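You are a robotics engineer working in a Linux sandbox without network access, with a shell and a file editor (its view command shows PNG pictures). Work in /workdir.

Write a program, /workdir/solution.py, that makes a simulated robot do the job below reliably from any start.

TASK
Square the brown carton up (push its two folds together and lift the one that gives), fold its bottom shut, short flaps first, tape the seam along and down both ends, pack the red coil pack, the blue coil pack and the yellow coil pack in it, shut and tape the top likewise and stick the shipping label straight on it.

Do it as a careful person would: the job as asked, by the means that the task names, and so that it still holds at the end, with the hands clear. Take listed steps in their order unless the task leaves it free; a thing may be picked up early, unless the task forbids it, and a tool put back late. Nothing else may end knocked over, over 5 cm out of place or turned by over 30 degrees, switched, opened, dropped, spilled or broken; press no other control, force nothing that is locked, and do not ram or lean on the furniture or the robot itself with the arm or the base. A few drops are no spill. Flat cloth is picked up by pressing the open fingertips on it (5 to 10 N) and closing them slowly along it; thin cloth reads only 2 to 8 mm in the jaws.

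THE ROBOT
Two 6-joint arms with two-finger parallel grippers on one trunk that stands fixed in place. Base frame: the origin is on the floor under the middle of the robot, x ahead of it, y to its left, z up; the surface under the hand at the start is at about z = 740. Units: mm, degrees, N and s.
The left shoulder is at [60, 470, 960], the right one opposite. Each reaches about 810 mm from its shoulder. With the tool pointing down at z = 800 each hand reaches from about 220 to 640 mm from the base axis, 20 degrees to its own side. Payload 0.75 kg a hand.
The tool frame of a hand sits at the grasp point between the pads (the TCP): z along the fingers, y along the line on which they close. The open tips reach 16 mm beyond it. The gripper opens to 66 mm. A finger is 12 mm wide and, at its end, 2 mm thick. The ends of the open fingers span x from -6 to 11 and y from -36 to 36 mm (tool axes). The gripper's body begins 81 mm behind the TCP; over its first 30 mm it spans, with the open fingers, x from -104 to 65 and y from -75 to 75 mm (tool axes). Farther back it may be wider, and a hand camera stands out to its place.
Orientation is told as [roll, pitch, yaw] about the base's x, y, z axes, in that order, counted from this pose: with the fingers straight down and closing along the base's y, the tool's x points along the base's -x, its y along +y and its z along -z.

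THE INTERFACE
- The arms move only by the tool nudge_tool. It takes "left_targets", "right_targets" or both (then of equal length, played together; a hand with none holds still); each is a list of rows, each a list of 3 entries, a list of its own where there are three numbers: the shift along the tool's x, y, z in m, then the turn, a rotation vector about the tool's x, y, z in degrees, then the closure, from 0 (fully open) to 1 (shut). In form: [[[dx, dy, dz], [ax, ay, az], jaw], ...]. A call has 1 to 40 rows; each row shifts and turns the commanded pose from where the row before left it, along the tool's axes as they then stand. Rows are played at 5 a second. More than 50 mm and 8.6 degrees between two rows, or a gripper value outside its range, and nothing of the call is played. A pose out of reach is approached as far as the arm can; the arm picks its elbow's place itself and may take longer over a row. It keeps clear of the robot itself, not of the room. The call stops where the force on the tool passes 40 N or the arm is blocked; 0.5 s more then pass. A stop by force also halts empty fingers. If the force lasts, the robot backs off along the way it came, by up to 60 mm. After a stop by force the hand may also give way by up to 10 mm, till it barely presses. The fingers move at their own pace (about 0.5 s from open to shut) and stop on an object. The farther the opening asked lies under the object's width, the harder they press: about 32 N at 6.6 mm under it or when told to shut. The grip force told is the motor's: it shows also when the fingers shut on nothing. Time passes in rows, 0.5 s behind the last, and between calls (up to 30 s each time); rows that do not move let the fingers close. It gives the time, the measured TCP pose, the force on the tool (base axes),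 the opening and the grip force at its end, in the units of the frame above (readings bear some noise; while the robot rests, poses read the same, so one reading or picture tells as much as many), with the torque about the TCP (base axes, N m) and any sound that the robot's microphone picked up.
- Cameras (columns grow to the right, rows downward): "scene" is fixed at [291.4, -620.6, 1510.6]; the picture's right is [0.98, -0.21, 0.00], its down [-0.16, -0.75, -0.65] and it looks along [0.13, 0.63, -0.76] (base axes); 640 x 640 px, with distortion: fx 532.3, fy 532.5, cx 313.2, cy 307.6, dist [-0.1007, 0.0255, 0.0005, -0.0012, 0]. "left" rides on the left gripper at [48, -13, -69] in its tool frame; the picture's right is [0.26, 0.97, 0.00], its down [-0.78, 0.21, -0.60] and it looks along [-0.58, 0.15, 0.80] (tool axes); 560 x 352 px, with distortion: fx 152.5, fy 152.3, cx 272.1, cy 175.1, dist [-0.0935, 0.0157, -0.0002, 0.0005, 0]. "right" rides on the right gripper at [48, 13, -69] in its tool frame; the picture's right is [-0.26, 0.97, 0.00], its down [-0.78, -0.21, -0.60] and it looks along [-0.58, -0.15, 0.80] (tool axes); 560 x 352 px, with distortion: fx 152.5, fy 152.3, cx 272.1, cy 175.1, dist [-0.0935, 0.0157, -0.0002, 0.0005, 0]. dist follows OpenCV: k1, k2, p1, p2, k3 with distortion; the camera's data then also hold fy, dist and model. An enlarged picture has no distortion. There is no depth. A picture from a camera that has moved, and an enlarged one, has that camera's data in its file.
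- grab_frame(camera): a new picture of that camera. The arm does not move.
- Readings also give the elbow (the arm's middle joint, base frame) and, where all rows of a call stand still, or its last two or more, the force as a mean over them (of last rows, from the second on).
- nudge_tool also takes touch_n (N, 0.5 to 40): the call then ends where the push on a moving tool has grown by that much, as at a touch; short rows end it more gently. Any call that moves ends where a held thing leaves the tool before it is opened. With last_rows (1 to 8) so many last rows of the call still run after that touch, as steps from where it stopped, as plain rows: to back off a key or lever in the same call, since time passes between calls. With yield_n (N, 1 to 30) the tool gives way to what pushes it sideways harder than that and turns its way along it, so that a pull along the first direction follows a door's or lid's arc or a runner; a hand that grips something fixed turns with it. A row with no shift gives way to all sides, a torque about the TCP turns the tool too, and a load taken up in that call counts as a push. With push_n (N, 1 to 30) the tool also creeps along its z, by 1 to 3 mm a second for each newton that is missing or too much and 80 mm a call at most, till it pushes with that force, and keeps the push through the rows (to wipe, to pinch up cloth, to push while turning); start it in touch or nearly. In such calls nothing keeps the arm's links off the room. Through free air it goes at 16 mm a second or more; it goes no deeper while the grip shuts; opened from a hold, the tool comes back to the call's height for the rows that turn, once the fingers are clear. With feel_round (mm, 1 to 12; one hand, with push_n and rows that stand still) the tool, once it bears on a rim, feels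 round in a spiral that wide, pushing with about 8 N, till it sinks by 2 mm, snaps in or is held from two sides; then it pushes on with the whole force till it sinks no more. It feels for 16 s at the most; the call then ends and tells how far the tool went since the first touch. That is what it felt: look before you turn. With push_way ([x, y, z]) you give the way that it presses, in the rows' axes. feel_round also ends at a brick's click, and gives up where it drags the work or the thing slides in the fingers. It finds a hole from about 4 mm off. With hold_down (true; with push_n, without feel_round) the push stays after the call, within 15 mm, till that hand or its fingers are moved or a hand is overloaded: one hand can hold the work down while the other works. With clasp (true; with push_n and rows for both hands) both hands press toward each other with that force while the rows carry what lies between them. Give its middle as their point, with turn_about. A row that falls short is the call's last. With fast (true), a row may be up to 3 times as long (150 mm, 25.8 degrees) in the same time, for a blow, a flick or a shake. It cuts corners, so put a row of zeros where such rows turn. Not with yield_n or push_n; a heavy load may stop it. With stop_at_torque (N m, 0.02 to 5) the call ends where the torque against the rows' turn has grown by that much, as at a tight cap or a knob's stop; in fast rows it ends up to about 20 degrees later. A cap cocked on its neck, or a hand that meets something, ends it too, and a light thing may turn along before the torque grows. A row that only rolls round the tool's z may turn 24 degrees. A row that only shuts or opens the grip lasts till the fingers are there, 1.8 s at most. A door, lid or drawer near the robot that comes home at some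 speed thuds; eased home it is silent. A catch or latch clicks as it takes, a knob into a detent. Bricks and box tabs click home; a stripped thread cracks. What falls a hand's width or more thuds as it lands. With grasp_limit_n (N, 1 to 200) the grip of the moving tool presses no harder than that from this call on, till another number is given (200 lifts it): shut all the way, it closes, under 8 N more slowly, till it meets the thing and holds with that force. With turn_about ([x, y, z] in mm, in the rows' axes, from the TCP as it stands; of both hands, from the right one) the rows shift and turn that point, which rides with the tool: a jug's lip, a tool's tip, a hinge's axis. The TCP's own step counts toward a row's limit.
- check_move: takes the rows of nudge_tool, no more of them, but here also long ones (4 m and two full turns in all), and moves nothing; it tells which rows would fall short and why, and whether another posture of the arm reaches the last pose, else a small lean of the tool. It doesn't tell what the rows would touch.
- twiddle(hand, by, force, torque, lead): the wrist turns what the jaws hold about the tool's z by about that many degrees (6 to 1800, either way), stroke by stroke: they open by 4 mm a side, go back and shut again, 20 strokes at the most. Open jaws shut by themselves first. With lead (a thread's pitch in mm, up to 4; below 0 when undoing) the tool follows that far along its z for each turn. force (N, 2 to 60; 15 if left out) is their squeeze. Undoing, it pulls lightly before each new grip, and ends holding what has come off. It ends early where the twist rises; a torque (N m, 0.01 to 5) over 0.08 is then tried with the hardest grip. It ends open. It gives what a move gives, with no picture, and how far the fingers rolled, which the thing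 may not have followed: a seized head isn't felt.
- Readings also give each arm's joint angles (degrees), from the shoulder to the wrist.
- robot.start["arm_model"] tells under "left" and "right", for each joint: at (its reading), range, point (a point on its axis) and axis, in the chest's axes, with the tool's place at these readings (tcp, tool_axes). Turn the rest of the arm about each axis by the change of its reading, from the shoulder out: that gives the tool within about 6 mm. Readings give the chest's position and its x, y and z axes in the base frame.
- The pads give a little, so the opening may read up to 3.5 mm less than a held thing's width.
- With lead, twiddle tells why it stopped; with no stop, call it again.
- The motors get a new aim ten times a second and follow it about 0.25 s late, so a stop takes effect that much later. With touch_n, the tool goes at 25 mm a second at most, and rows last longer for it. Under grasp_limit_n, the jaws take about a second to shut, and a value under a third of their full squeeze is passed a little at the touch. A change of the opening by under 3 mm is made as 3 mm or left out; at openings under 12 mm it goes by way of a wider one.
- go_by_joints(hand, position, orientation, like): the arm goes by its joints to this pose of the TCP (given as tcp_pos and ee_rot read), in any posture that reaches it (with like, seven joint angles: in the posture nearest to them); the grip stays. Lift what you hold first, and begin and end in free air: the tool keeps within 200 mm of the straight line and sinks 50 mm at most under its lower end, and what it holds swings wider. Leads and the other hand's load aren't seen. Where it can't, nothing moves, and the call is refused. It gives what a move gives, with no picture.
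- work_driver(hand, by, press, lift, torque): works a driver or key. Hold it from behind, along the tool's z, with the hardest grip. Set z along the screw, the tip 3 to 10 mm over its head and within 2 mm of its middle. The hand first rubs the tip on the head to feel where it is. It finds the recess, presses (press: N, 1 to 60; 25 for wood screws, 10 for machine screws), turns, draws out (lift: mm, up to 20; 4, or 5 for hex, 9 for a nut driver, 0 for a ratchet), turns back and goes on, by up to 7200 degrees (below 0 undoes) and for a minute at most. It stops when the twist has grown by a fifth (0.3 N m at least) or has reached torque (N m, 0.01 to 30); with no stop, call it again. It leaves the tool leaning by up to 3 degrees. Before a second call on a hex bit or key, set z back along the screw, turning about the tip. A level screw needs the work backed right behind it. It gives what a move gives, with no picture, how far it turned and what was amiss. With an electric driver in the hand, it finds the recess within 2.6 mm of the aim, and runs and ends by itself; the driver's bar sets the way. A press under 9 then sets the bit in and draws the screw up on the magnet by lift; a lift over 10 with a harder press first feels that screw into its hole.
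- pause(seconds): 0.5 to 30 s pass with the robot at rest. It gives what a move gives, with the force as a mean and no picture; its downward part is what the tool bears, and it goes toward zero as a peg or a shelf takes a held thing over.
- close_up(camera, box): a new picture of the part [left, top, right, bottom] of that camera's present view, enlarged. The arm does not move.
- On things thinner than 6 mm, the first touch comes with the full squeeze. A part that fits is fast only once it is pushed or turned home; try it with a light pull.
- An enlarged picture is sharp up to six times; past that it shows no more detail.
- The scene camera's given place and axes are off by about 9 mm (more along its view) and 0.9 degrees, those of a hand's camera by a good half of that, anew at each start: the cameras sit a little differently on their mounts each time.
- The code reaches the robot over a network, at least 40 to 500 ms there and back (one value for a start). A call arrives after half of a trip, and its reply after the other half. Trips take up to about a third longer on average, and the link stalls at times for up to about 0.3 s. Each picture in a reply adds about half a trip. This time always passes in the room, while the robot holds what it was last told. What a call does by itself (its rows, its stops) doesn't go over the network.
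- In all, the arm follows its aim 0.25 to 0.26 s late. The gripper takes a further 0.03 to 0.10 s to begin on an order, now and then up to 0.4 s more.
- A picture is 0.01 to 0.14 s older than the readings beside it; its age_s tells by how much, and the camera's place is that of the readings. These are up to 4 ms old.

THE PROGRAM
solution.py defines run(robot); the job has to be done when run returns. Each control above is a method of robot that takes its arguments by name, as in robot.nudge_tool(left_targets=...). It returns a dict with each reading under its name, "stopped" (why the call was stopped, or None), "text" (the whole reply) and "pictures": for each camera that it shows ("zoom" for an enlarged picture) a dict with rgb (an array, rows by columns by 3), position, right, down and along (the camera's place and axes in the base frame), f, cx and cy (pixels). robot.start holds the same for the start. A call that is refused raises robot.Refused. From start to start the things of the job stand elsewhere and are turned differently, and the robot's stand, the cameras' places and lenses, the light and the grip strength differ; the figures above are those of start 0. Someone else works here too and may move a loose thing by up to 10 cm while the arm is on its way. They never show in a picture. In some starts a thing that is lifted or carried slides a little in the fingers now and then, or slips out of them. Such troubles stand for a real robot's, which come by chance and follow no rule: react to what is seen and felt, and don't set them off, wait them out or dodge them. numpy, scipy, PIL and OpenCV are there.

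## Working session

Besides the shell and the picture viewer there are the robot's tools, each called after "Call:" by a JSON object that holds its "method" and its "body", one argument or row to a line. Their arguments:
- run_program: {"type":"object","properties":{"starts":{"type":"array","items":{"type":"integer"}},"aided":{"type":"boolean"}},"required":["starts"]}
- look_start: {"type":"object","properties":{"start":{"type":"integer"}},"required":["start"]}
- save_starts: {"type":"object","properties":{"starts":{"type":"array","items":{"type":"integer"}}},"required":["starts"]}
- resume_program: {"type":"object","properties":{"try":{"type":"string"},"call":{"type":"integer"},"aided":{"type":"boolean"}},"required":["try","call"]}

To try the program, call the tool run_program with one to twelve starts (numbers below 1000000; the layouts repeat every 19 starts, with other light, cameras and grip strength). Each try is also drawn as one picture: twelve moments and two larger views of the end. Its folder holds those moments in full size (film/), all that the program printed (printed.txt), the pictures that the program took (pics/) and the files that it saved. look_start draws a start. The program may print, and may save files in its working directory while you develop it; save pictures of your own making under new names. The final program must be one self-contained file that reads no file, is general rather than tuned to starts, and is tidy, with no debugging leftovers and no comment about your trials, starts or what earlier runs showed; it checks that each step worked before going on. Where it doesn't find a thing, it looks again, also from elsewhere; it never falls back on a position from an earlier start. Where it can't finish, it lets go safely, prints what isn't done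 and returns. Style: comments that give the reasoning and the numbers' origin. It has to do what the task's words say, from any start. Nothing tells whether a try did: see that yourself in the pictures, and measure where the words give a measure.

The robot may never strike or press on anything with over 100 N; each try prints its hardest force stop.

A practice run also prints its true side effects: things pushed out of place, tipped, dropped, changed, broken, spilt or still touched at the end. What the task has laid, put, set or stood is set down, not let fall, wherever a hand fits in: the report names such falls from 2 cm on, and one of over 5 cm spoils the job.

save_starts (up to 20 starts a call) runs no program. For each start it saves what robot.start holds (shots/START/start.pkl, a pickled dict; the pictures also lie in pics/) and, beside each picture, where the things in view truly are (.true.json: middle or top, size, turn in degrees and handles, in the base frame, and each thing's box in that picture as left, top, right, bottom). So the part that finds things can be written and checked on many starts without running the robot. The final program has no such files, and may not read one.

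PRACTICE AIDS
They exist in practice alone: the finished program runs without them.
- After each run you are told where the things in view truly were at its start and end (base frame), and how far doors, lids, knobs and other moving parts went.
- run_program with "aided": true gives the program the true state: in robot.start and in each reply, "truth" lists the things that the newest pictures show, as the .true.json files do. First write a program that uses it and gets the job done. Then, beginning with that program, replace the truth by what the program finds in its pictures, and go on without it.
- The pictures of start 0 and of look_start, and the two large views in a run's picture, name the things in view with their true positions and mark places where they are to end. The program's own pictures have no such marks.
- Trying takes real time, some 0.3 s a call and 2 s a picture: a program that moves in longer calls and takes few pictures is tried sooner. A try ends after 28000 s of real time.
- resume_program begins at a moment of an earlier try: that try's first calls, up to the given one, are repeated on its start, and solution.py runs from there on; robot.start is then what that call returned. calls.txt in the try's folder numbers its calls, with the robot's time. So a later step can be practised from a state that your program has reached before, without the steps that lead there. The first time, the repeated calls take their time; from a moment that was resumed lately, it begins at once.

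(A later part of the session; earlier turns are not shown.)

View /workdir/tmp/all0.png

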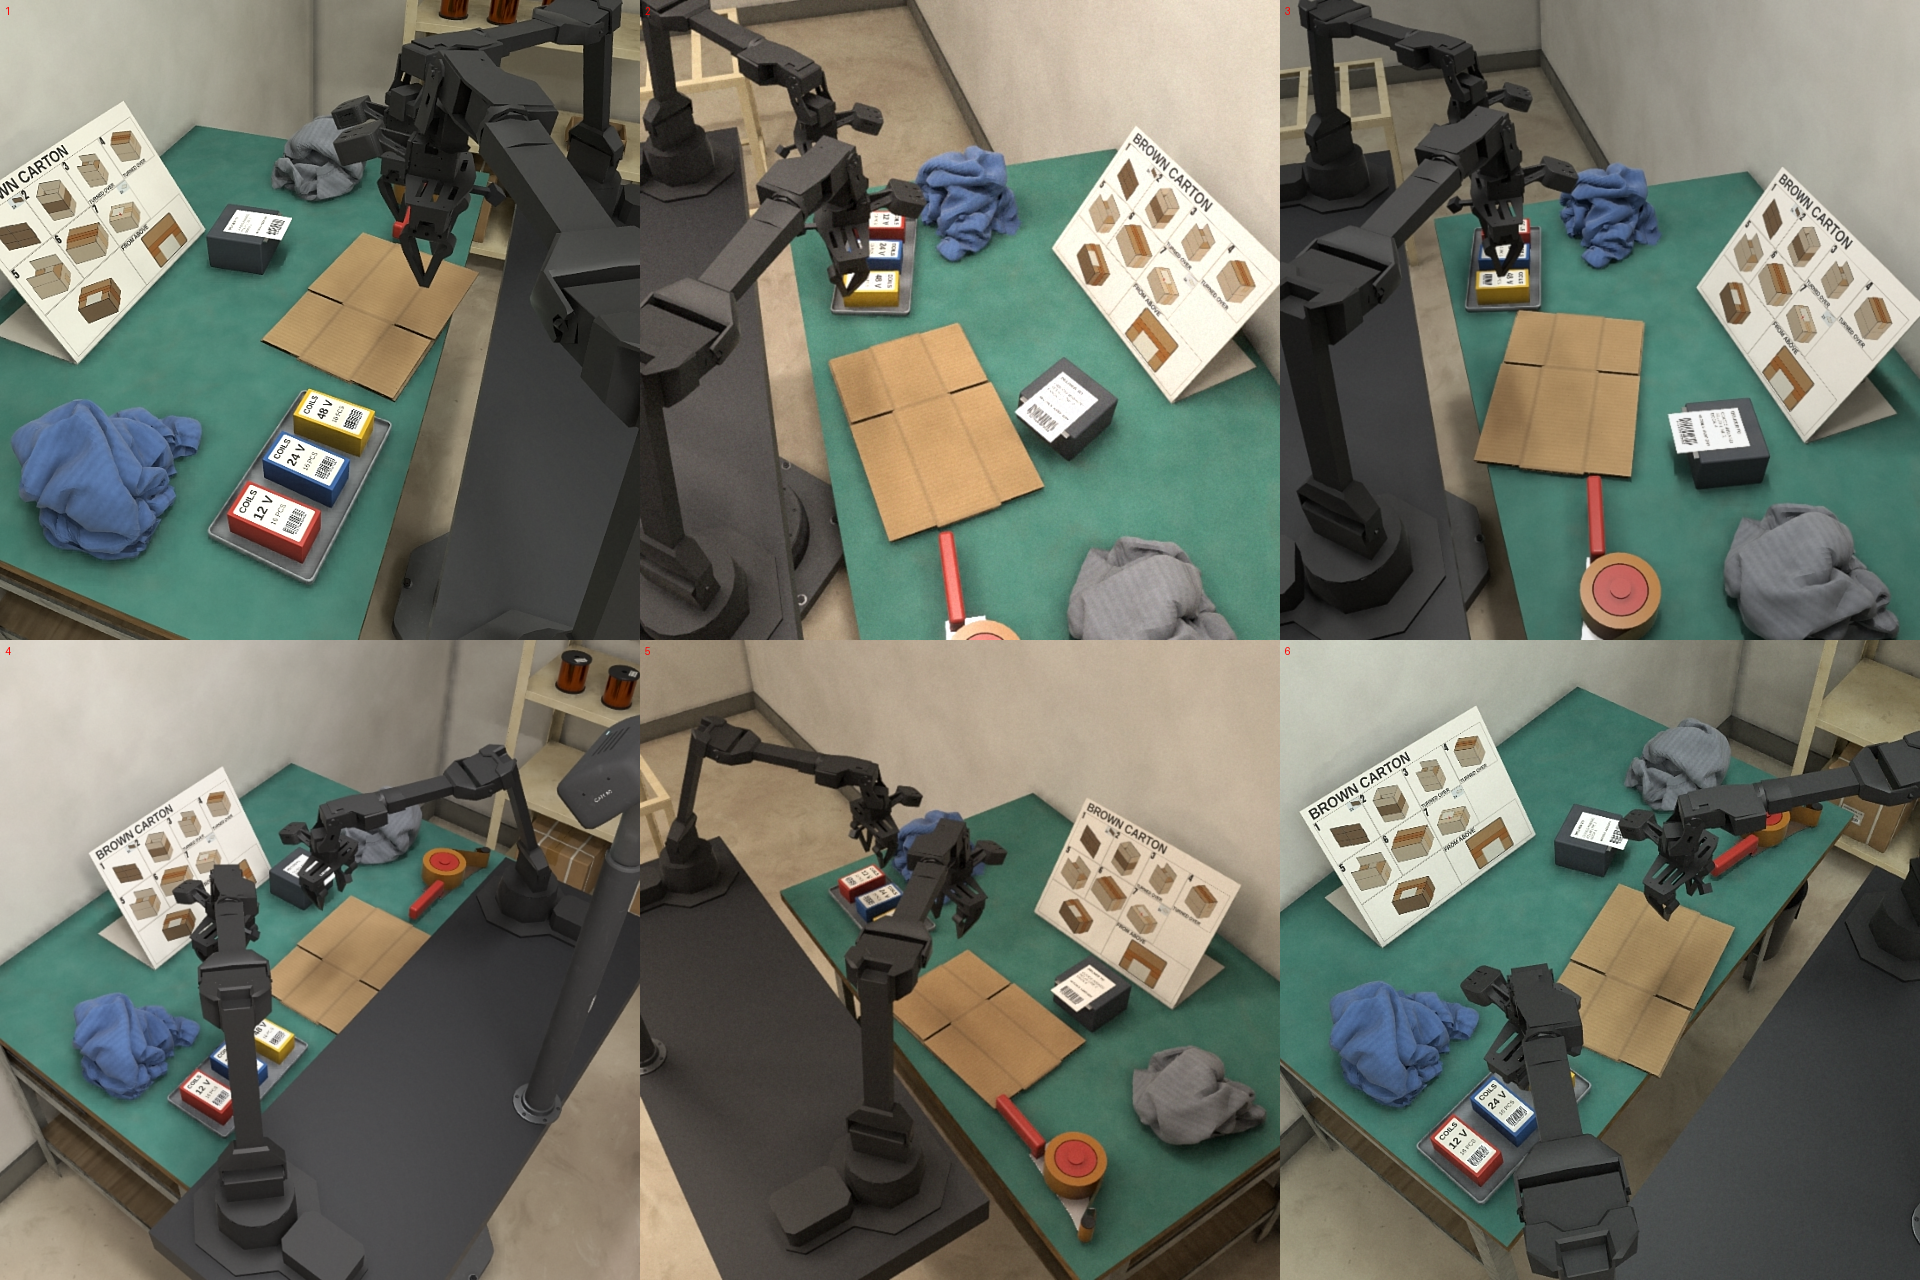

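View /workdir/tmp/all1.png

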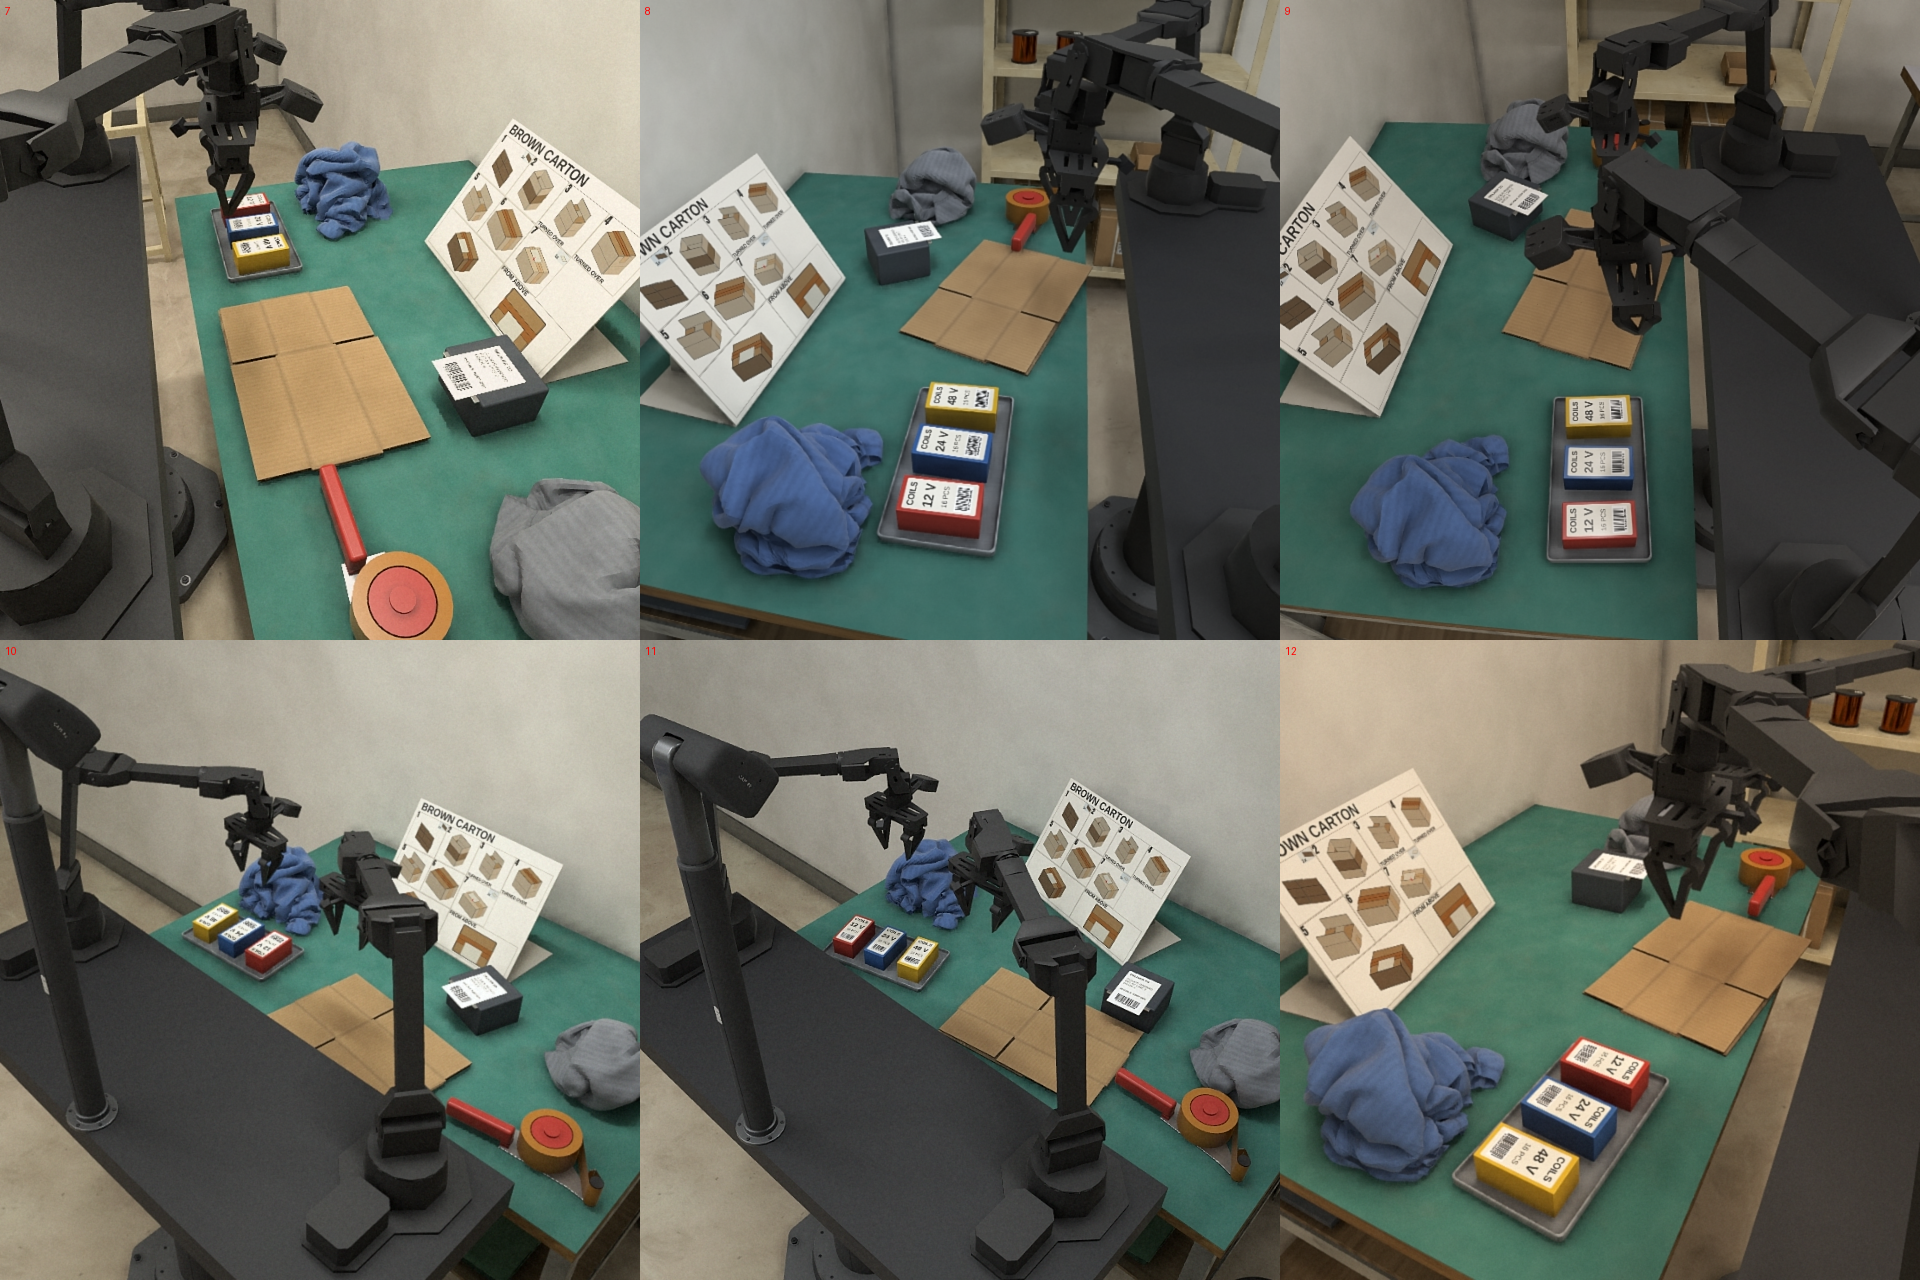

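View /workdir/tmp/all2.png

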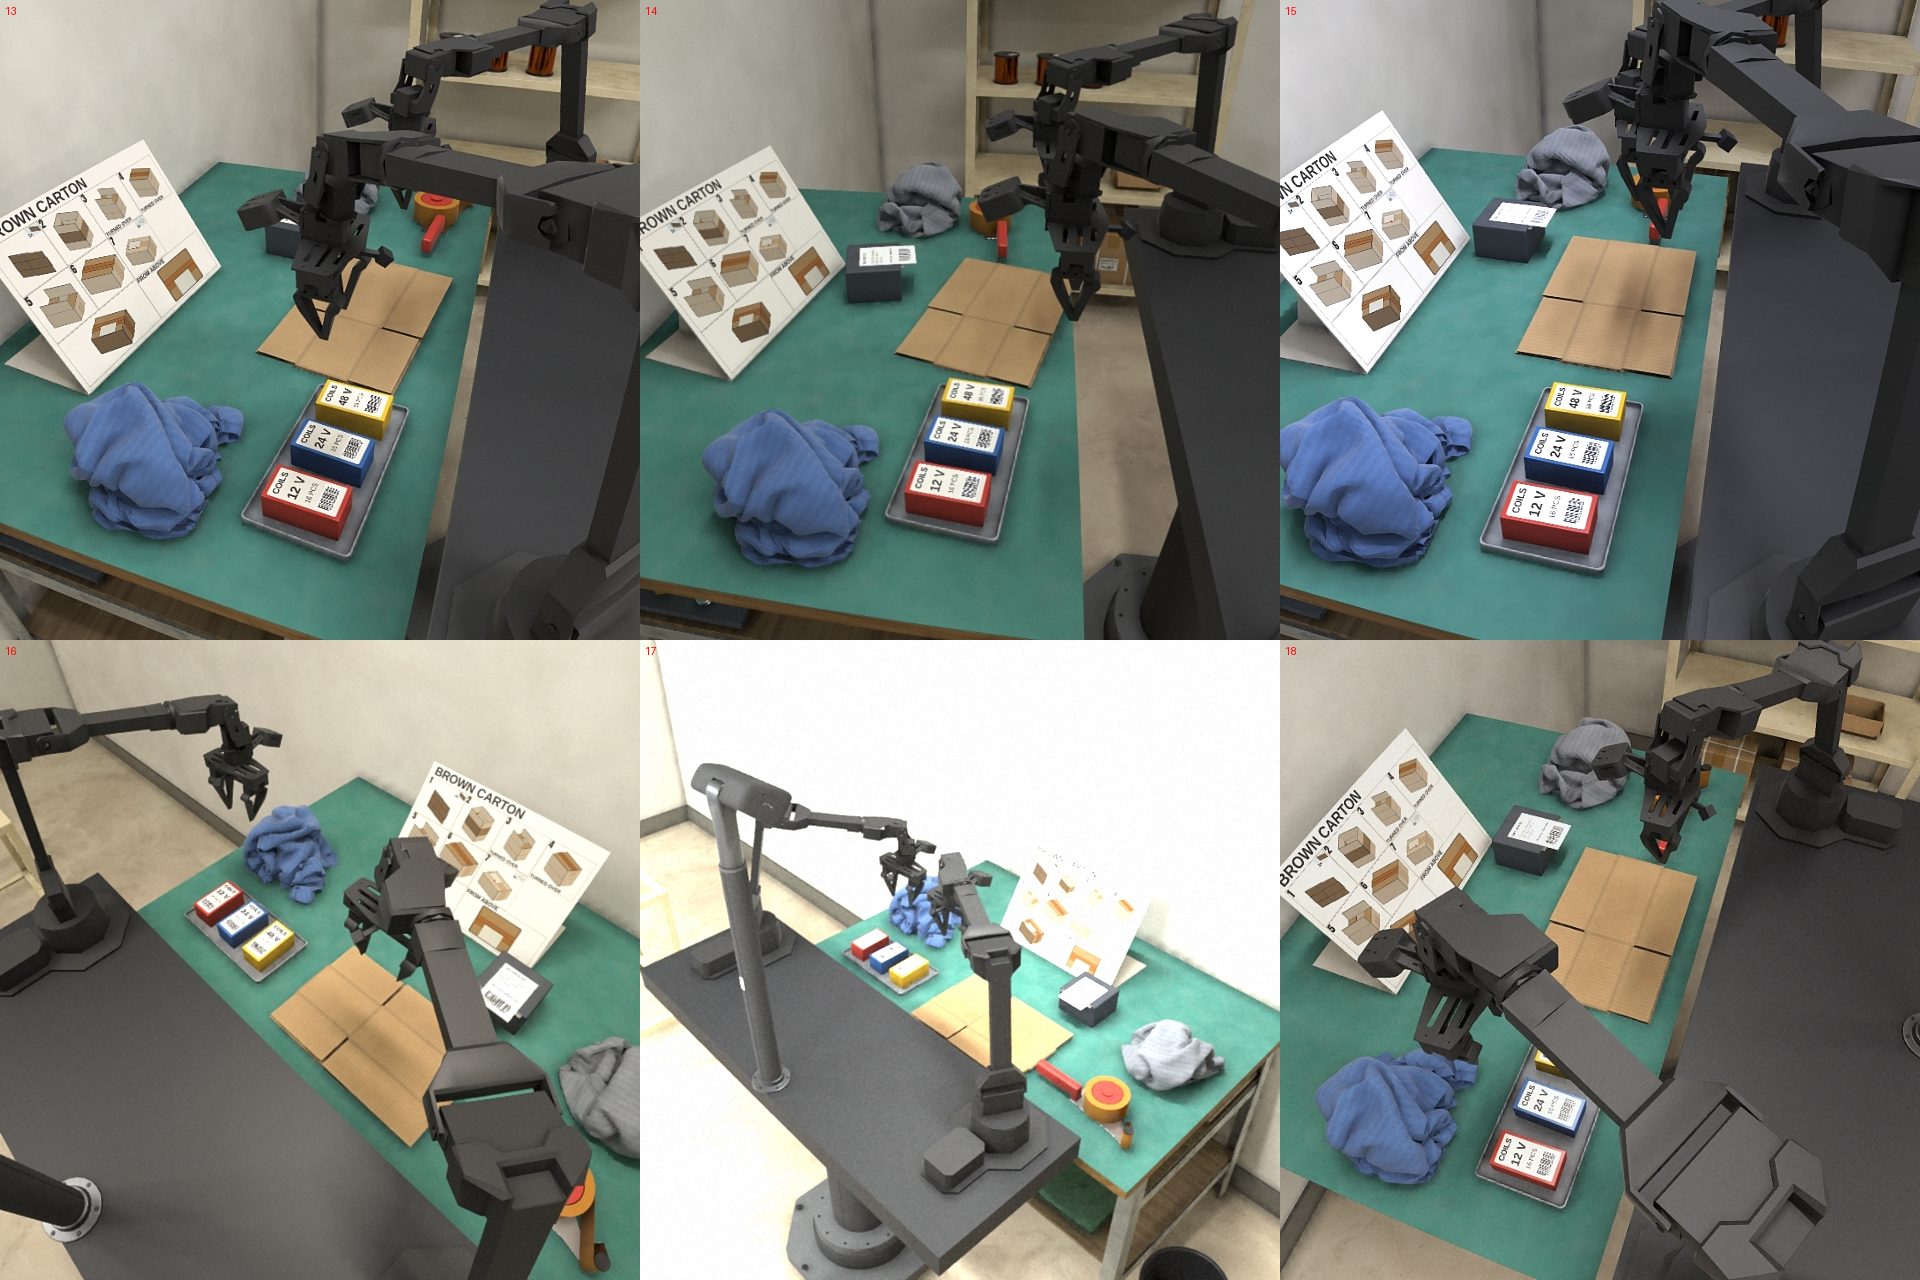

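```bash
cd /workdir; python3 -c "
import json,pickle
seen=set()
for i in range(19):
    T={}
    for c in ['scene','left','right']:
        for t in json.load(open(f'/workdir/shots/{i}/pics/000_{c}.true.json'))['things']: T[t['name']]=t
    d=pickle.load(open(f'shots/{i}/start.pkl','rb'))
    print(i,'cam',d['pictures']['scene']['position'],'chest',d['chest position'], d['left_tcp_pos'],d['right_tcp_pos'])
    for n,t in T.items():
        if 'moves' not in t and 'coil' not in n and 'inside' not in n: print('    ',n,t.get('centre',t.get('top')),t.get('size'),t.get('yaw'), {k:v for k,v in t.items() if k not in ('name','centre','top','size','yaw','box','tilt','foot_top_z')} or '')
"
```

```text
0 cam [ 291.4 -620.6 1510.6] chest [0.1, -0.1, 959.9] [324.7, 141.9, 1009.0] [333.1, -120.5, 1040.6]
     brown carton [365.0, -100.0, 742.0] [220.0, 101.0, 4.0] -88.0 
     shipping label [567.0, -227.0, 815.0] [76.0, 114.0, 0.0] -78.0 
     grey pack tray [339.0, 244.0, 747.0] [270.0, 150.0, 14.0] -104.0 
1 cam [ 207.9  675.3 1469.8] chest [0.0, 0.1, 960.0] [264.2, 120.5, 1077.6] [341.7, -92.1, 1009.8]
     brown carton [397.0, -78.0, 742.0] [220.0, 101.0, 4.0] -102.0 
     shipping label [640.0, -225.0, 815.0] [76.0, 114.0, 0.0] -85.0 
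     grey pack tray [378.0, 228.0, 747.0] [270.0, 150.0, 14.0] -97.0 
     label feeder [666.0, -223.0, 777.0] [120.0, 118.0, 75.0] -85.0 
2 cam [ 281.1 -863.3 1783.6] chest [-0.0, -0.1, 960.0] [326.1, 137.4, 997.5] [329.9, -129.9, 1045.6]
     brown carton [417.0, -138.0, 742.0] [220.0, 101.0, 4.0] -84.0 
     shipping label [619.0, -282.0, 815.0] [76.0, 114.0, 0.0] -62.0 
     grey pack tray [412.0, 174.0, 747.0] [270.0, 150.0, 14.0] -106.0 
3 cam [ 217.5 -981.4 1705.7] chest [-0.1, 0.1, 959.8] [322.8, 145.7, 1041.6] [313.3, -165.7, 1072.1]
     shipping label [590.0, -368.0, 815.0] [76.0, 114.0, 0.0] -100.0 
     grey pack tray [375.0, 197.0, 747.0] [270.0, 150.0, 14.0] -103.0 
4 cam [-376.5  900.5 2067.1] chest [-0.0, 0.2, 960.1] [383.3, 167.6, 975.8] [339.9, -98.2, 976.0]
     brown carton [319.0, -75.0, 742.0] [220.0, 101.0, 4.0] -90.0 
     shipping label [533.0, -285.0, 815.0] [76.0, 114.0, 0.0] -90.0 
     grey pack tray [314.0, 232.0, 747.0] [270.0, 150.0, 14.0] -88.0 
     blue work shirt [525.0, 338.0, 784.0] None None {'corners': [[437.0, 409.0, 743.0], [459.0, 194.0, 747.0], [634.0, 267.0, 750.0], [589.0, 414.0, 802.0]], 'top_z': 885.0, 'own_corners': [[433.0, 330.0, 743.0], [536.0, 356.0, 742.0], [445.0, 214.0, 752.0], [458.0, 397.0, 741.0]], 'lies_open': 0.12, 'neck': [634.0, 307.0, 745.0]}
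5 cam [ -208.1 -1104.8  2012.5] chest [-0.0, -0.0, 960.1] [392.3, 145.0, 971.5] [368.7, -198.3, 1043.4]
     brown carton [412.0, -144.0, 742.0] [220.0, 101.0, 4.0] -83.0 
     shipping label [619.0, -307.0, 815.0] [76.0, 114.0, 0.0] -84.0 
     grey pack tray [425.0, 214.0, 747.0] [270.0, 150.0, 14.0] -89.0 
     blue work shirt [625.0, 288.0, 784.0] None None {'corners': [[537.0, 359.0, 743.0], [559.0, 144.0, 747.0], [734.0, 217.0, 750.0], [689.0, 364.0, 802.0]], 'top_z': 885.0, 'own_corners': [[533.0, 280.0, 743.0], [636.0, 306.0, 742.0], [545.0, 164.0, 752.0], [558.0, 347.0, 741.0]], 'lies_open': 0.12, 'neck': [734.0, 257.0, 745.0]}
6 cam [-1.0000e+00  5.7510e+02  1.9196e+03] chest [0.0, 0.0, 960.1] [368.7, 197.1, 973.7] [380.3, -173.3, 980.2]
     brown carton [421.0, -83.0, 742.0] [220.0, 101.0, 4.0] -80.0 
     shipping label [673.0, -363.0, 815.0] [76.0, 114.0, 0.0] -72.0 
     grey pack tray [438.0, 215.0, 747.0] [270.0, 150.0, 14.0] -92.0 
     blue work shirt [675.0, 238.0, 784.0] None None {'corners': [[587.0, 309.0, 743.0], [609.0, 94.0, 747.0], [784.0, 167.0, 750.0], [739.0, 314.0, 802.0]], 'top_z': 885.0, 'own_corners': [[583.0, 230.0, 743.0], [686.0, 256.0, 742.0], [595.0, 114.0, 752.0], [608.0, 297.0, 741.0]], 'lies_open': 0.12, 'neck': [784.0, 207.0, 745.0]}
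7 cam [ 261.4 -757.8 1397.1] chest [0.1, 0.2, 959.9] [339.6, 101.0, 1044.1] [322.9, -145.8, 1052.6]
     shipping label [633.0, -335.0, 815.0] [76.0, 114.0, 0.0] -90.0 
     grey pack tray [399.0, 190.0, 747.0] [270.0, 150.0, 14.0] -90.0 
8 cam [ 341.2  779.7 1399. ] chest [0.1, -0.1, 960.2] [313.8, 165.1, 1067.9] [332.3, -121.7, 989.4]
     brown carton [436.0, -61.0, 742.0] [220.0, 101.0, 4.0] -108.0 
     shipping label [621.0, -232.0, 815.0] [76.0, 114.0, 0.0] -60.0 
     grey pack tray [439.0, 278.0, 747.0] [270.0, 150.0, 14.0] -89.0 
     label feeder [643.0, -219.0, 777.0] [120.0, 118.0, 75.0] -60.0 
9 cam [ 324.7  622.8 1591.5] chest [0.1, 0.2, 959.9] [314.5, 163.7, 1058.3] [339.2, -102.4, 1038.2]
     brown carton [396.0, -91.0, 742.0] [220.0, 101.0, 4.0] -106.0 
     shipping label [561.0, -331.0, 815.0] [76.0, 114.0, 0.0] -116.0 
     grey pack tray [347.0, 245.0, 747.0] [270.0, 150.0, 14.0] -86.0 
     blue work shirt [576.0, 338.0, 784.0] None None {'corners': [[487.0, 409.0, 743.0], [509.0, 194.0, 747.0], [684.0, 267.0, 750.0], [639.0, 413.0, 802.0]], 'top_z': 885.0, 'own_corners': [[483.0, 330.0, 743.0], [586.0, 355.0, 742.0], [495.0, 214.0, 752.0], [508.0, 397.0, 741.0]], 'lies_open': 0.12, 'neck': [684.0, 306.0, 745.0]}
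10 cam [-601.1 -905.2 1866.8] chest [-0.0, -0.1, 960.0] [319.8, 151.5, 1027.4] [339.3, -98.8, 982.0]
     shipping label [551.0, -264.0, 815.0] [76.0, 114.0, 0.0] -111.0 
     grey pack tray [378.0, 275.0, 747.0] [270.0, 150.0, 14.0] 94.0 
     label feeder [575.0, -274.0, 777.0] [120.0, 118.0, 75.0] -111.0 
11 cam [-624.9 -819.2 2004.4] chest [0.2, -0.1, 960.0] [356.7, 219.1, 1054.2] [276.9, -85.6, 1077.1]
     brown carton [376.0, -105.0, 742.0] [220.0, 101.0, 4.0] -83.0 
     shipping label [560.0, -290.0, 815.0] [76.0, 114.0, 0.0] -83.0 
     grey pack tray [334.0, 246.0, 747.0] [270.0, 150.0, 14.0] -75.0 
     blue work shirt [575.0, 338.0, 784.0] None None {'corners': [[487.0, 409.0, 743.0], [509.0, 194.0, 747.0], [684.0, 267.0, 750.0], [639.0, 414.0, 802.0]], 'top_z': 885.0, 'own_corners': [[483.0, 330.0, 743.0], [586.0, 356.0, 742.0], [495.0, 214.0, 752.0], [508.0, 397.0, 741.0]], 'lies_open': 0.12, 'neck': [684.0, 307.0, 745.0]}
12 cam [ 172.7  675.5 1341.9] chest [-0.0, 0.1, 960.1] [333.1, 120.2, 1051.4] [360.1, -213.1, 992.7]
     brown carton [388.0, -130.0, 742.0] [220.0, 101.0, 4.0] -100.0 
     shipping label [605.0, -367.0, 815.0] [76.0, 114.0, 0.0] -87.0 
     grey pack tray [418.0, 214.0, 747.0] [270.0, 150.0, 14.0] 86.0 
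     label feeder [631.0, -366.0, 777.0] [120.0, 118.0, 75.0] -87.0 
13 cam [ 189.3  748.1 1402.6] chest [-0.0, 0.1, 960.1] [358.2, 215.4, 985.3] [332.6, -121.4, 1004.3]
     brown carton [407.0, -40.0, 742.0] [220.0, 101.0, 4.0] -97.0 
     shipping label [568.0, -321.0, 815.0] [76.0, 114.0, 0.0] -94.0 
     grey pack tray [347.0, 239.0, 747.0] [270.0, 150.0, 14.0] -94.0 
     blue work shirt [576.0, 338.0, 784.0] None None {'corners': [[487.0, 409.0, 743.0], [509.0, 194.0, 747.0], [684.0, 267.0, 750.0], [639.0, 413.0, 802.0]], 'top_z': 885.0, 'own_corners': [[483.0, 330.0, 743.0], [586.0, 355.0, 742.0], [495.0, 214.0, 752.0], [508.0, 397.0, 741.0]], 'lies_open': 0.12, 'neck': [684.0, 306.0, 745.0]}
14 cam [ 389.5  668.3 1371.7] chest [-0.1, 0.0, 960.0] [341.1, 95.9, 1015.7] [359.2, -213.9, 1012.6]
     brown carton [472.0, -173.0, 742.0] [220.0, 101.0, 4.0] -104.0 
     shipping label [683.0, -325.0, 815.0] [76.0, 114.0, 0.0] -75.0 
     grey pack tray [465.0, 123.0, 747.0] [270.0, 150.0, 14.0] -96.0 
     label feeder [708.0, -318.0, 777.0] [120.0, 118.0, 75.0] -75.0 
15 cam [ 206.5  731.3 1392.2] chest [0.0, 0.0, 960.1] [263.4, 121.4, 1072.8] [332.6, -120.9, 990.1]
     brown carton [369.0, -75.0, 742.0] [220.0, 101.0, 4.0] -90.0 
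     shipping label [583.0, -285.0, 815.0] [76.0, 114.0, 0.0] -90.0 
     grey pack tray [349.0, 240.0, 747.0] [270.0, 150.0, 14.0] -90.0 
     label feeder [609.0, -285.0, 777.0] [120.0, 118.0, 75.0] -90.0 
16 cam [ -10.9 -325.5 1603.3] chest [-0.0, -0.3, 960.2] [440.4, 365.9, 998.0] [340.7, -97.2, 1025.8]
     brown carton [369.0, -25.0, 742.0] [220.0, 101.0, 4.0] -90.0 
     shipping label [583.0, -235.0, 815.0] [76.0, 114.0, 0.0] -90.0 
     blue work shirt [576.0, 388.0, 784.0] None None {'corners': [[487.0, 459.0, 743.0], [509.0, 244.0, 747.0], [684.0, 317.0, 750.0], [639.0, 463.0, 802.0]], 'top_z': 885.0, 'own_corners': [[483.0, 380.0, 743.0], [586.0, 405.0, 742.0], [495.0, 264.0, 752.0], [508.0, 447.0, 741.0]], 'lies_open': 0.12, 'neck': [684.0, 356.0, 745.0]}
     grey pack tray [349.0, 290.0, 747.0] [270.0, 150.0, 14.0] -90.0 
17 cam [ -811.8 -1227.5  2171.9] chest [-0.2, 0.1, 960.0] [370.5, 193.8, 994.7] [266.2, -115.4, 1071.1]
     brown carton [369.0, -75.0, 742.0] [220.0, 101.0, 4.0] -90.0 
     shipping label [583.0, -285.0, 815.0] [76.0, 114.0, 0.0] -90.0 
     grey pack tray [349.0, 240.0, 747.0] [270.0, 150.0, 14.0] -90.0 
     blue work shirt [576.0, 338.0, 784.0] None None {'corners': [[487.0, 409.0, 743.0], [509.0, 194.0, 747.0], [684.0, 267.0, 750.0], [639.0, 413.0, 802.0]], 'top_z': 885.0, 'own_corners': [[483.0, 330.0, 743.0], [586.0, 355.0, 742.0], [495.0, 214.0, 752.0], [508.0, 397.0, 741.0]], 'lies_open': 0.12, 'neck': [684.0, 306.0, 745.0]}
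18 cam [ 191.9  531.6 1637.2] chest [-0.2, 0.0, 960.1] [407.7, 306.0, 1049.9] [284.5, -57.8, 1054.2]
     brown carton [369.0, -25.0, 742.0] [220.0, 101.0, 4.0] -90.0 
     shipping label [583.0, -235.0, 815.0] [76.0, 114.0, 0.0] -90.0 
     grey pack tray [349.0, 290.0, 747.0] [270.0, 150.0, 14.0] -90.0 
     blue work shirt [576.0, 388.0, 784.0] None None {'corners': [[487.0, 459.0, 743.0], [509.0, 244.0, 747.0], [684.0, 317.0, 750.0], [639.0, 463.0, 802.0]], 'top_z': 885.0, 'own_corners': [[483.0, 380.0, 743.0], [586.0, 405.0, 742.0], [495.0, 264.0, 752.0], [508.0, 447.0, 741.0]], 'lies_open': 0.12, 'neck': [684.0, 356.0, 745.0]}
```

```bash
cd /workdir; cat > solution.py <<'EOF'
def run(robot):
    print([a for a in dir(robot) if not a.startswith('_')])
    import json
    print(json.dumps(robot.start.get('truth'), default=str))
    for box in ([410,110,640,400],[440,130,560,250],[520,180,640,330],[420,200,540,320],[470,260,590,380],[380,330,510,450]):
        r = robot.close_up(camera='scene', box=box)
        print({k:(v if k!='rgb' else v.shape) for k,v in r['pictures']['zoom'].items()})
    print(r.keys())
EOF
```

```text
(no output)
```

Call:
{"method": "run_program", "body": {
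  "starts": [0],
  "aided": true
}}

```text
start 0: the program ran to its end; ended at 2 s after 6 calls; force stops 0; side effects: none; picture: runs/002_start0/film.png
truly, at the start (base frame, mm): brown carton middle [365.0, -100.0, 742.0], turned -88.0 degrees; red coil pack middle [360.0, 329.0, 766.0], turned -102.0 degrees; brown carton inside top [320.0, -102.0, 819.0], turned -88.0 degrees; blue coil pack middle [339.0, 244.0, 766.0], turned -105.0 degrees; yellow coil pack middle [318.0, 158.0, 766.0], turned -102.0 degrees; shipping label middle [567.0, -227.0, 815.0], turned -78.0 degrees; grey pack tray middle [339.0, 244.0, 747.0], turned -104.0 degrees; brown carton left wall middle [363.0, -65.0, 749.0], turned to 2.0 degrees (shut 90.0, open 0.0); brown carton left bottom flap middle [279.0, -68.0, 749.0], turned to 0.0 degrees (shut 90.0, open 0.0); brown carton front bottom flap middle [276.0, -103.0, 742.0], turned to 0.0 degrees (shut 90.0, open 0.0); brown carton left top flap middle [448.0, -61.0, 749.0], turned to 0.0 degrees (shut 90.0, open 0.0); brown carton back wall middle [370.0, -249.0, 751.0], turned to 178.0 degrees (shut 90.0, open 0.0); brown carton front top flap middle [454.0, -96.0, 742.0], turned to 0.0 degrees (shut 90.0, open 0.0); brown carton back bottom flap middle [282.0, -253.0, 751.0], turned to 0.0 degrees (shut 90.0, open 0.0); brown carton back top flap middle [459.0, -246.0, 751.0], turned to 0.0 degrees (shut 90.0, open 0.0); brown carton right wall middle [372.0, -285.0, 744.0], turned to 2.0 degrees (shut 90.0, open 0.0)
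truly, at the end (base frame, mm): brown carton middle [365.0, -100.0, 742.0], turned -88.0 degrees; red coil pack middle [360.0, 329.0, 766.0], turned -102.0 degrees; brown carton inside top [320.0, -102.0, 819.0], turned -88.0 degrees; blue coil pack middle [339.0, 244.0, 766.0], turned -105.0 degrees; yellow coil pack middle [318.0, 158.0, 766.0], turned -102.0 degrees; shipping label middle [567.0, -227.0, 815.0], turned -78.0 degrees; grey pack tray middle [339.0, 244.0, 747.0], turned -104.0 degrees; brown carton left wall middle [363.0, -65.0, 749.0], turned to 2.0 degrees (shut 90.0, open 0.0); brown carton left bottom flap middle [279.0, -68.0, 749.0], turned to 0.0 degrees (shut 90.0, open 0.0); brown carton front bottom flap middle [276.0, -103.0, 742.0], turned to 0.0 degrees (shut 90.0, open 0.0); brown carton left top flap middle [448.0, -61.0, 749.0], turned to 0.0 degrees (shut 90.0, open 0.0); brown carton back wall middle [370.0, -249.0, 751.0], turned to 178.0 degrees (shut 90.0, open 0.0); brown carton front top flap middle [454.0, -96.0, 742.0], turned to 0.0 degrees (shut 90.0, open 0.0); brown carton back bottom flap middle [282.0, -253.0, 751.0], turned to 0.0 degrees (shut 90.0, open 0.0); brown carton back top flap middle [459.0, -246.0, 751.0], turned to 0.0 degrees (shut 90.0, open 0.0); brown carton right wall middle [372.0, -285.0, 744.0], turned to 2.0 degrees (shut 90.0, open 0.0)
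truly, parts that move: brown carton left wall turns from 90 (shut) to 0 (open) degrees: 2 at the start, 2 to 2 on the way, 2 at the end; brown carton left bottom flap turns from 90 (shut) to 0 (open) degrees: 0 at the start, 0 to 0 on the way, 0 at the end; brown carton front bottom flap turns from 90 (shut) to 0 (open) degrees: 0 at the start, 0 to 0 on the way, 0 at the end; brown carton left top flap turns from 90 (shut) to 0 (open) degrees: 0 at the start, 0 to 0 on the way, 0 at the end; brown carton back wall turns from 90 (shut) to 0 (open) degrees: 178 at the start, 178 to 178 on the way, 178 at the end; brown carton front top flap turns from 90 (shut) to 0 (open) degrees: 0 at the start, 0 to 0 on the way, 0 at the end; brown carton back bottom flap turns from 90 (shut) to 0 (open) degrees: 0 at the start, 0 to 0 on the way, 0 at the end; brown carton back top flap turns from 90 (shut) to 0 (open) degrees: 0 at the start, 0 to 0 on the way, 0 at the end
ton front top flap", "centre": [454.0, -96.0, 742.0], "handles": [[483.0, -95.0, 742.0]], "moves": "turns", "axis": [0.04, -1.0, 0.0], "pivot": [415.0, -98.0, 742.0], "now": 0.0, "shut_open": [90.0, 0.0]}, {"name": "brown carton back bottom flap", "centre": [282.0, -253.0, 751.0], "handles": [[253.0, -290.0, 751.0]], "moves": "turns", "axis": [0.04, -1.0, 0.0], "pivot": [320.0, -251.0, 751.0], "now": 0.0, "shut_open": [90.0, 0.0]}, {"name": "brown carton back top flap", "centre": [459.0, -246.0, 751.0], "handles": [[489.0, -245.0, 751.0]], "moves": "turns", "axis": [-0.04, 1.0, 0.0], "pivot": [421.0, -248.0, 751.0], "now": 0.0, "shut_open": [90.0, 0.0]}, {"name": "brown carton right wall", "centre": [372.0, -285.0, 744.0], "moves": "turns", "axis": [-1.0, -0.04, 0.0], "pivot": [369.0, -210.0, 743.0], "now": 2.0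, "shut_open": [90.0, 0.0]}]
{'position': array([ 291.4, -620.6, 1510.6]), 'right': array([ 0.9787, -0.2054,  0.    ]), 'down': array([-0.1569, -0.7477, -0.6452]), 'along': array([ 0.1325,  0.6314, -0.764 ]), 'f': 1118.8, 'cx': -119.1, 'cy': 437.8, 'age_s': 0.126, 'rgb': (640, 640, 3)}
{'position': array([ 291.4, -620.6, 1510.6]), 'right': array([ 0.9787, -0.2054,  0.    ]), 'down': array([-0.1569, -0.7477, -0.6452]), 'along': array([ 0.1325,  0.6314, -0.764 ]), 'f': 2666.9, 'cx': -640.6, 'cy': 925.7, 'age_s': 0.114, 'rgb': (640, 640, 3)}
{'position': array([ 291.4, -620.6, 1510.6]), 'right': array([ 0.9787, -0.2054,  0.    ]), 'down': array([-0.1569, -0.7477, -0.6452]), 'along': array([ 0.1325,  0.6314, -0.764 ]), 'f': 2173.8, 'cx': -808.0, 'cy': 545.2, 'age_s': 0.108, 'rgb': (640, 640, 3)}
{'position': array([ 291.4, -620.6, 1510.6]), 'right': array([ 0.9787, -0.2054,  0.    ]), 'down': array([-0.1569, -0.7477, -0.6452]), 'along': array([ 0.1325,  0.6314, -0.764 ]), 'f': 2724.6, 'cx': -549.5, 'cy': 569.9, 'age_s': 0.097, 'rgb': (640, 640, 3)}
{'position': array([ 291.4, -620.6, 1510.6]), 'right': array([ 0.9787, -0.2054,  0.    ]), 'down': array([-0.1569, -0.7477, -0.6452]), 'along': array([ 0.1325,  0.6314, -0.764 ]), 'f': 2680.2, 'cx': -797.4, 'cy': 256.1, 'age_s': 0.115, 'rgb': (640, 640, 3)}
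{'position': array([ 291.4, -620.6, 1510.6]), 'right': array([ 0.9787, -0.2054,  0.    ]), 'down': array([-0.1569, -0.7477, -0.6452]), 'along': array([ 0.1325,  0.6314, -0.764 ]), 'f': 2537.8, 'cx': -319.5, 'cy': -79.9, 'age_s': 0.103, 'rgb': (640, 640, 3)}
dict_keys(['stopped', 'text', '4.77 times; it has an f, cx and cy of its own', 'truth', 'pictures'])
```

```bash
cd /workdir; ls -R runs; head -c 1500 runs/002_start0/printed.txt; echo; cat runs/002_start0/calls.txt; python3 -c "
from PIL import Image
import glob
fs=sorted(glob.glob('runs/002_start0/pics/*zoom*.png'));print(fs)
W=Image.new('RGB',(640*3,640*2))
for j,f in enumerate(fs): W.paste(Image.open(f),(640*(j%3),640*(j//3)))
W.save('tmp/z.png')"
```

```text
runs:
002_start0

runs/002_start0:
calls.txt
film
film.png
pics
printed.txt
solution.py

runs/002_start0/film:
00_0s.png
01_0s.png
02_0s.png
03_0s.png
04_0s.png
05_0s.png
06_2s.png
07_2s.png
08_2s.png
09_2s.png
10_2s.png
11_2s.png

runs/002_start0/pics:
000_left.json
000_left.png
000_right.json
000_right.png
000_scene.json
000_scene.png
001_zoom.json
001_zoom.png
002_zoom.json
002_zoom.png
003_zoom.json
003_zoom.png
004_zoom.json
004_zoom.png
005_zoom.json
005_zoom.png
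006_zoom.json
006_zoom.png
['Refused', 'start']
[{"name": "brown carton", "centre": [365.0, -100.0, 742.0], "size": [220.0, 101.0, 4.0], "yaw": -88.0, "tilt": 0, "foot_top_z": [740.0, 744.0]}, {"name": "red coil pack", "centre": [360.0, 329.0, 766.0], "size": [54.0, 104.0, 44.0], "yaw": -102.0, "tilt": 0, "foot_top_z": [744.0, 788.0]}, {"name": "brown carton inside", "top": [320.0, -102.0, 819.0], "size": [208.0, 138.0], "yaw": -88.0}, {"name": "blue coil pack", "centre": [339.0, 244.0, 766.0], "size": [54.0, 104.0, 44.0], "yaw": -105.0, "tilt": 0, "foot_top_z": [744.0, 788.0]}, {"name": "yellow coil pack", "centre": [318.0, 158.0, 766.0], "size": [54.0, 104.0, 44.0], "yaw": -102.0, "tilt": 0, "foot_top_z": [744.0, 788.0]}, {"name": "shipping label", "centre": [567.0, -227.0, 815.0], "size": [76.0, 114.0, 0.0], "yaw": -78.0, "tilt": 0, "foot_top_z": [814.0, 816.0]}, {"name": "grey pack tray", "centre": [339.0, 244.0, 747.0], "size": [270.0, 150.0, 14.0], "yaw": -104.0, "tilt": 0, "foot_top_z": [740.0, 754.0]}, {"name": "brown carton left wall", "centre": [363.0, -65.0, 749.0], "moves": "turns", "axis": [-1.0, -0.04, 0.0], "pivot": [366.0, -140.0, 749.0], "now": 2.0, "shut_open": [90.0, 0.0]}, {"name": "brown carton left bottom flap", "centre": [279.0, -68.0, 749.0], "handles": [[250.0, -93.0, 750.0]], "moves": "turns", "axis": [0.04, -1.0, 0.03], "pivot": [317.0, -66.0, 749.0], "now": 0.0, "shut_open": [90.0, 0.0]}, {"name": "brown carton front bottom flap", "centre": [276.0, -103.0, 742.0], "handles":
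1 0.2 s close_up
2 0.6 s close_up
3 1.0 s close_up
4 1.4 s close_up
5 1.8 s close_up
6 2.2 s close_up
['runs/002_start0/pics/001_zoom.png', 'runs/002_start0/pics/002_zoom.png', 'runs/002_start0/pics/003_zoom.png', 'runs/002_start0/pics/004_zoom.png', 'runs/002_start0/pics/005_zoom.png', 'runs/002_start0/pics/006_zoom.png']
```

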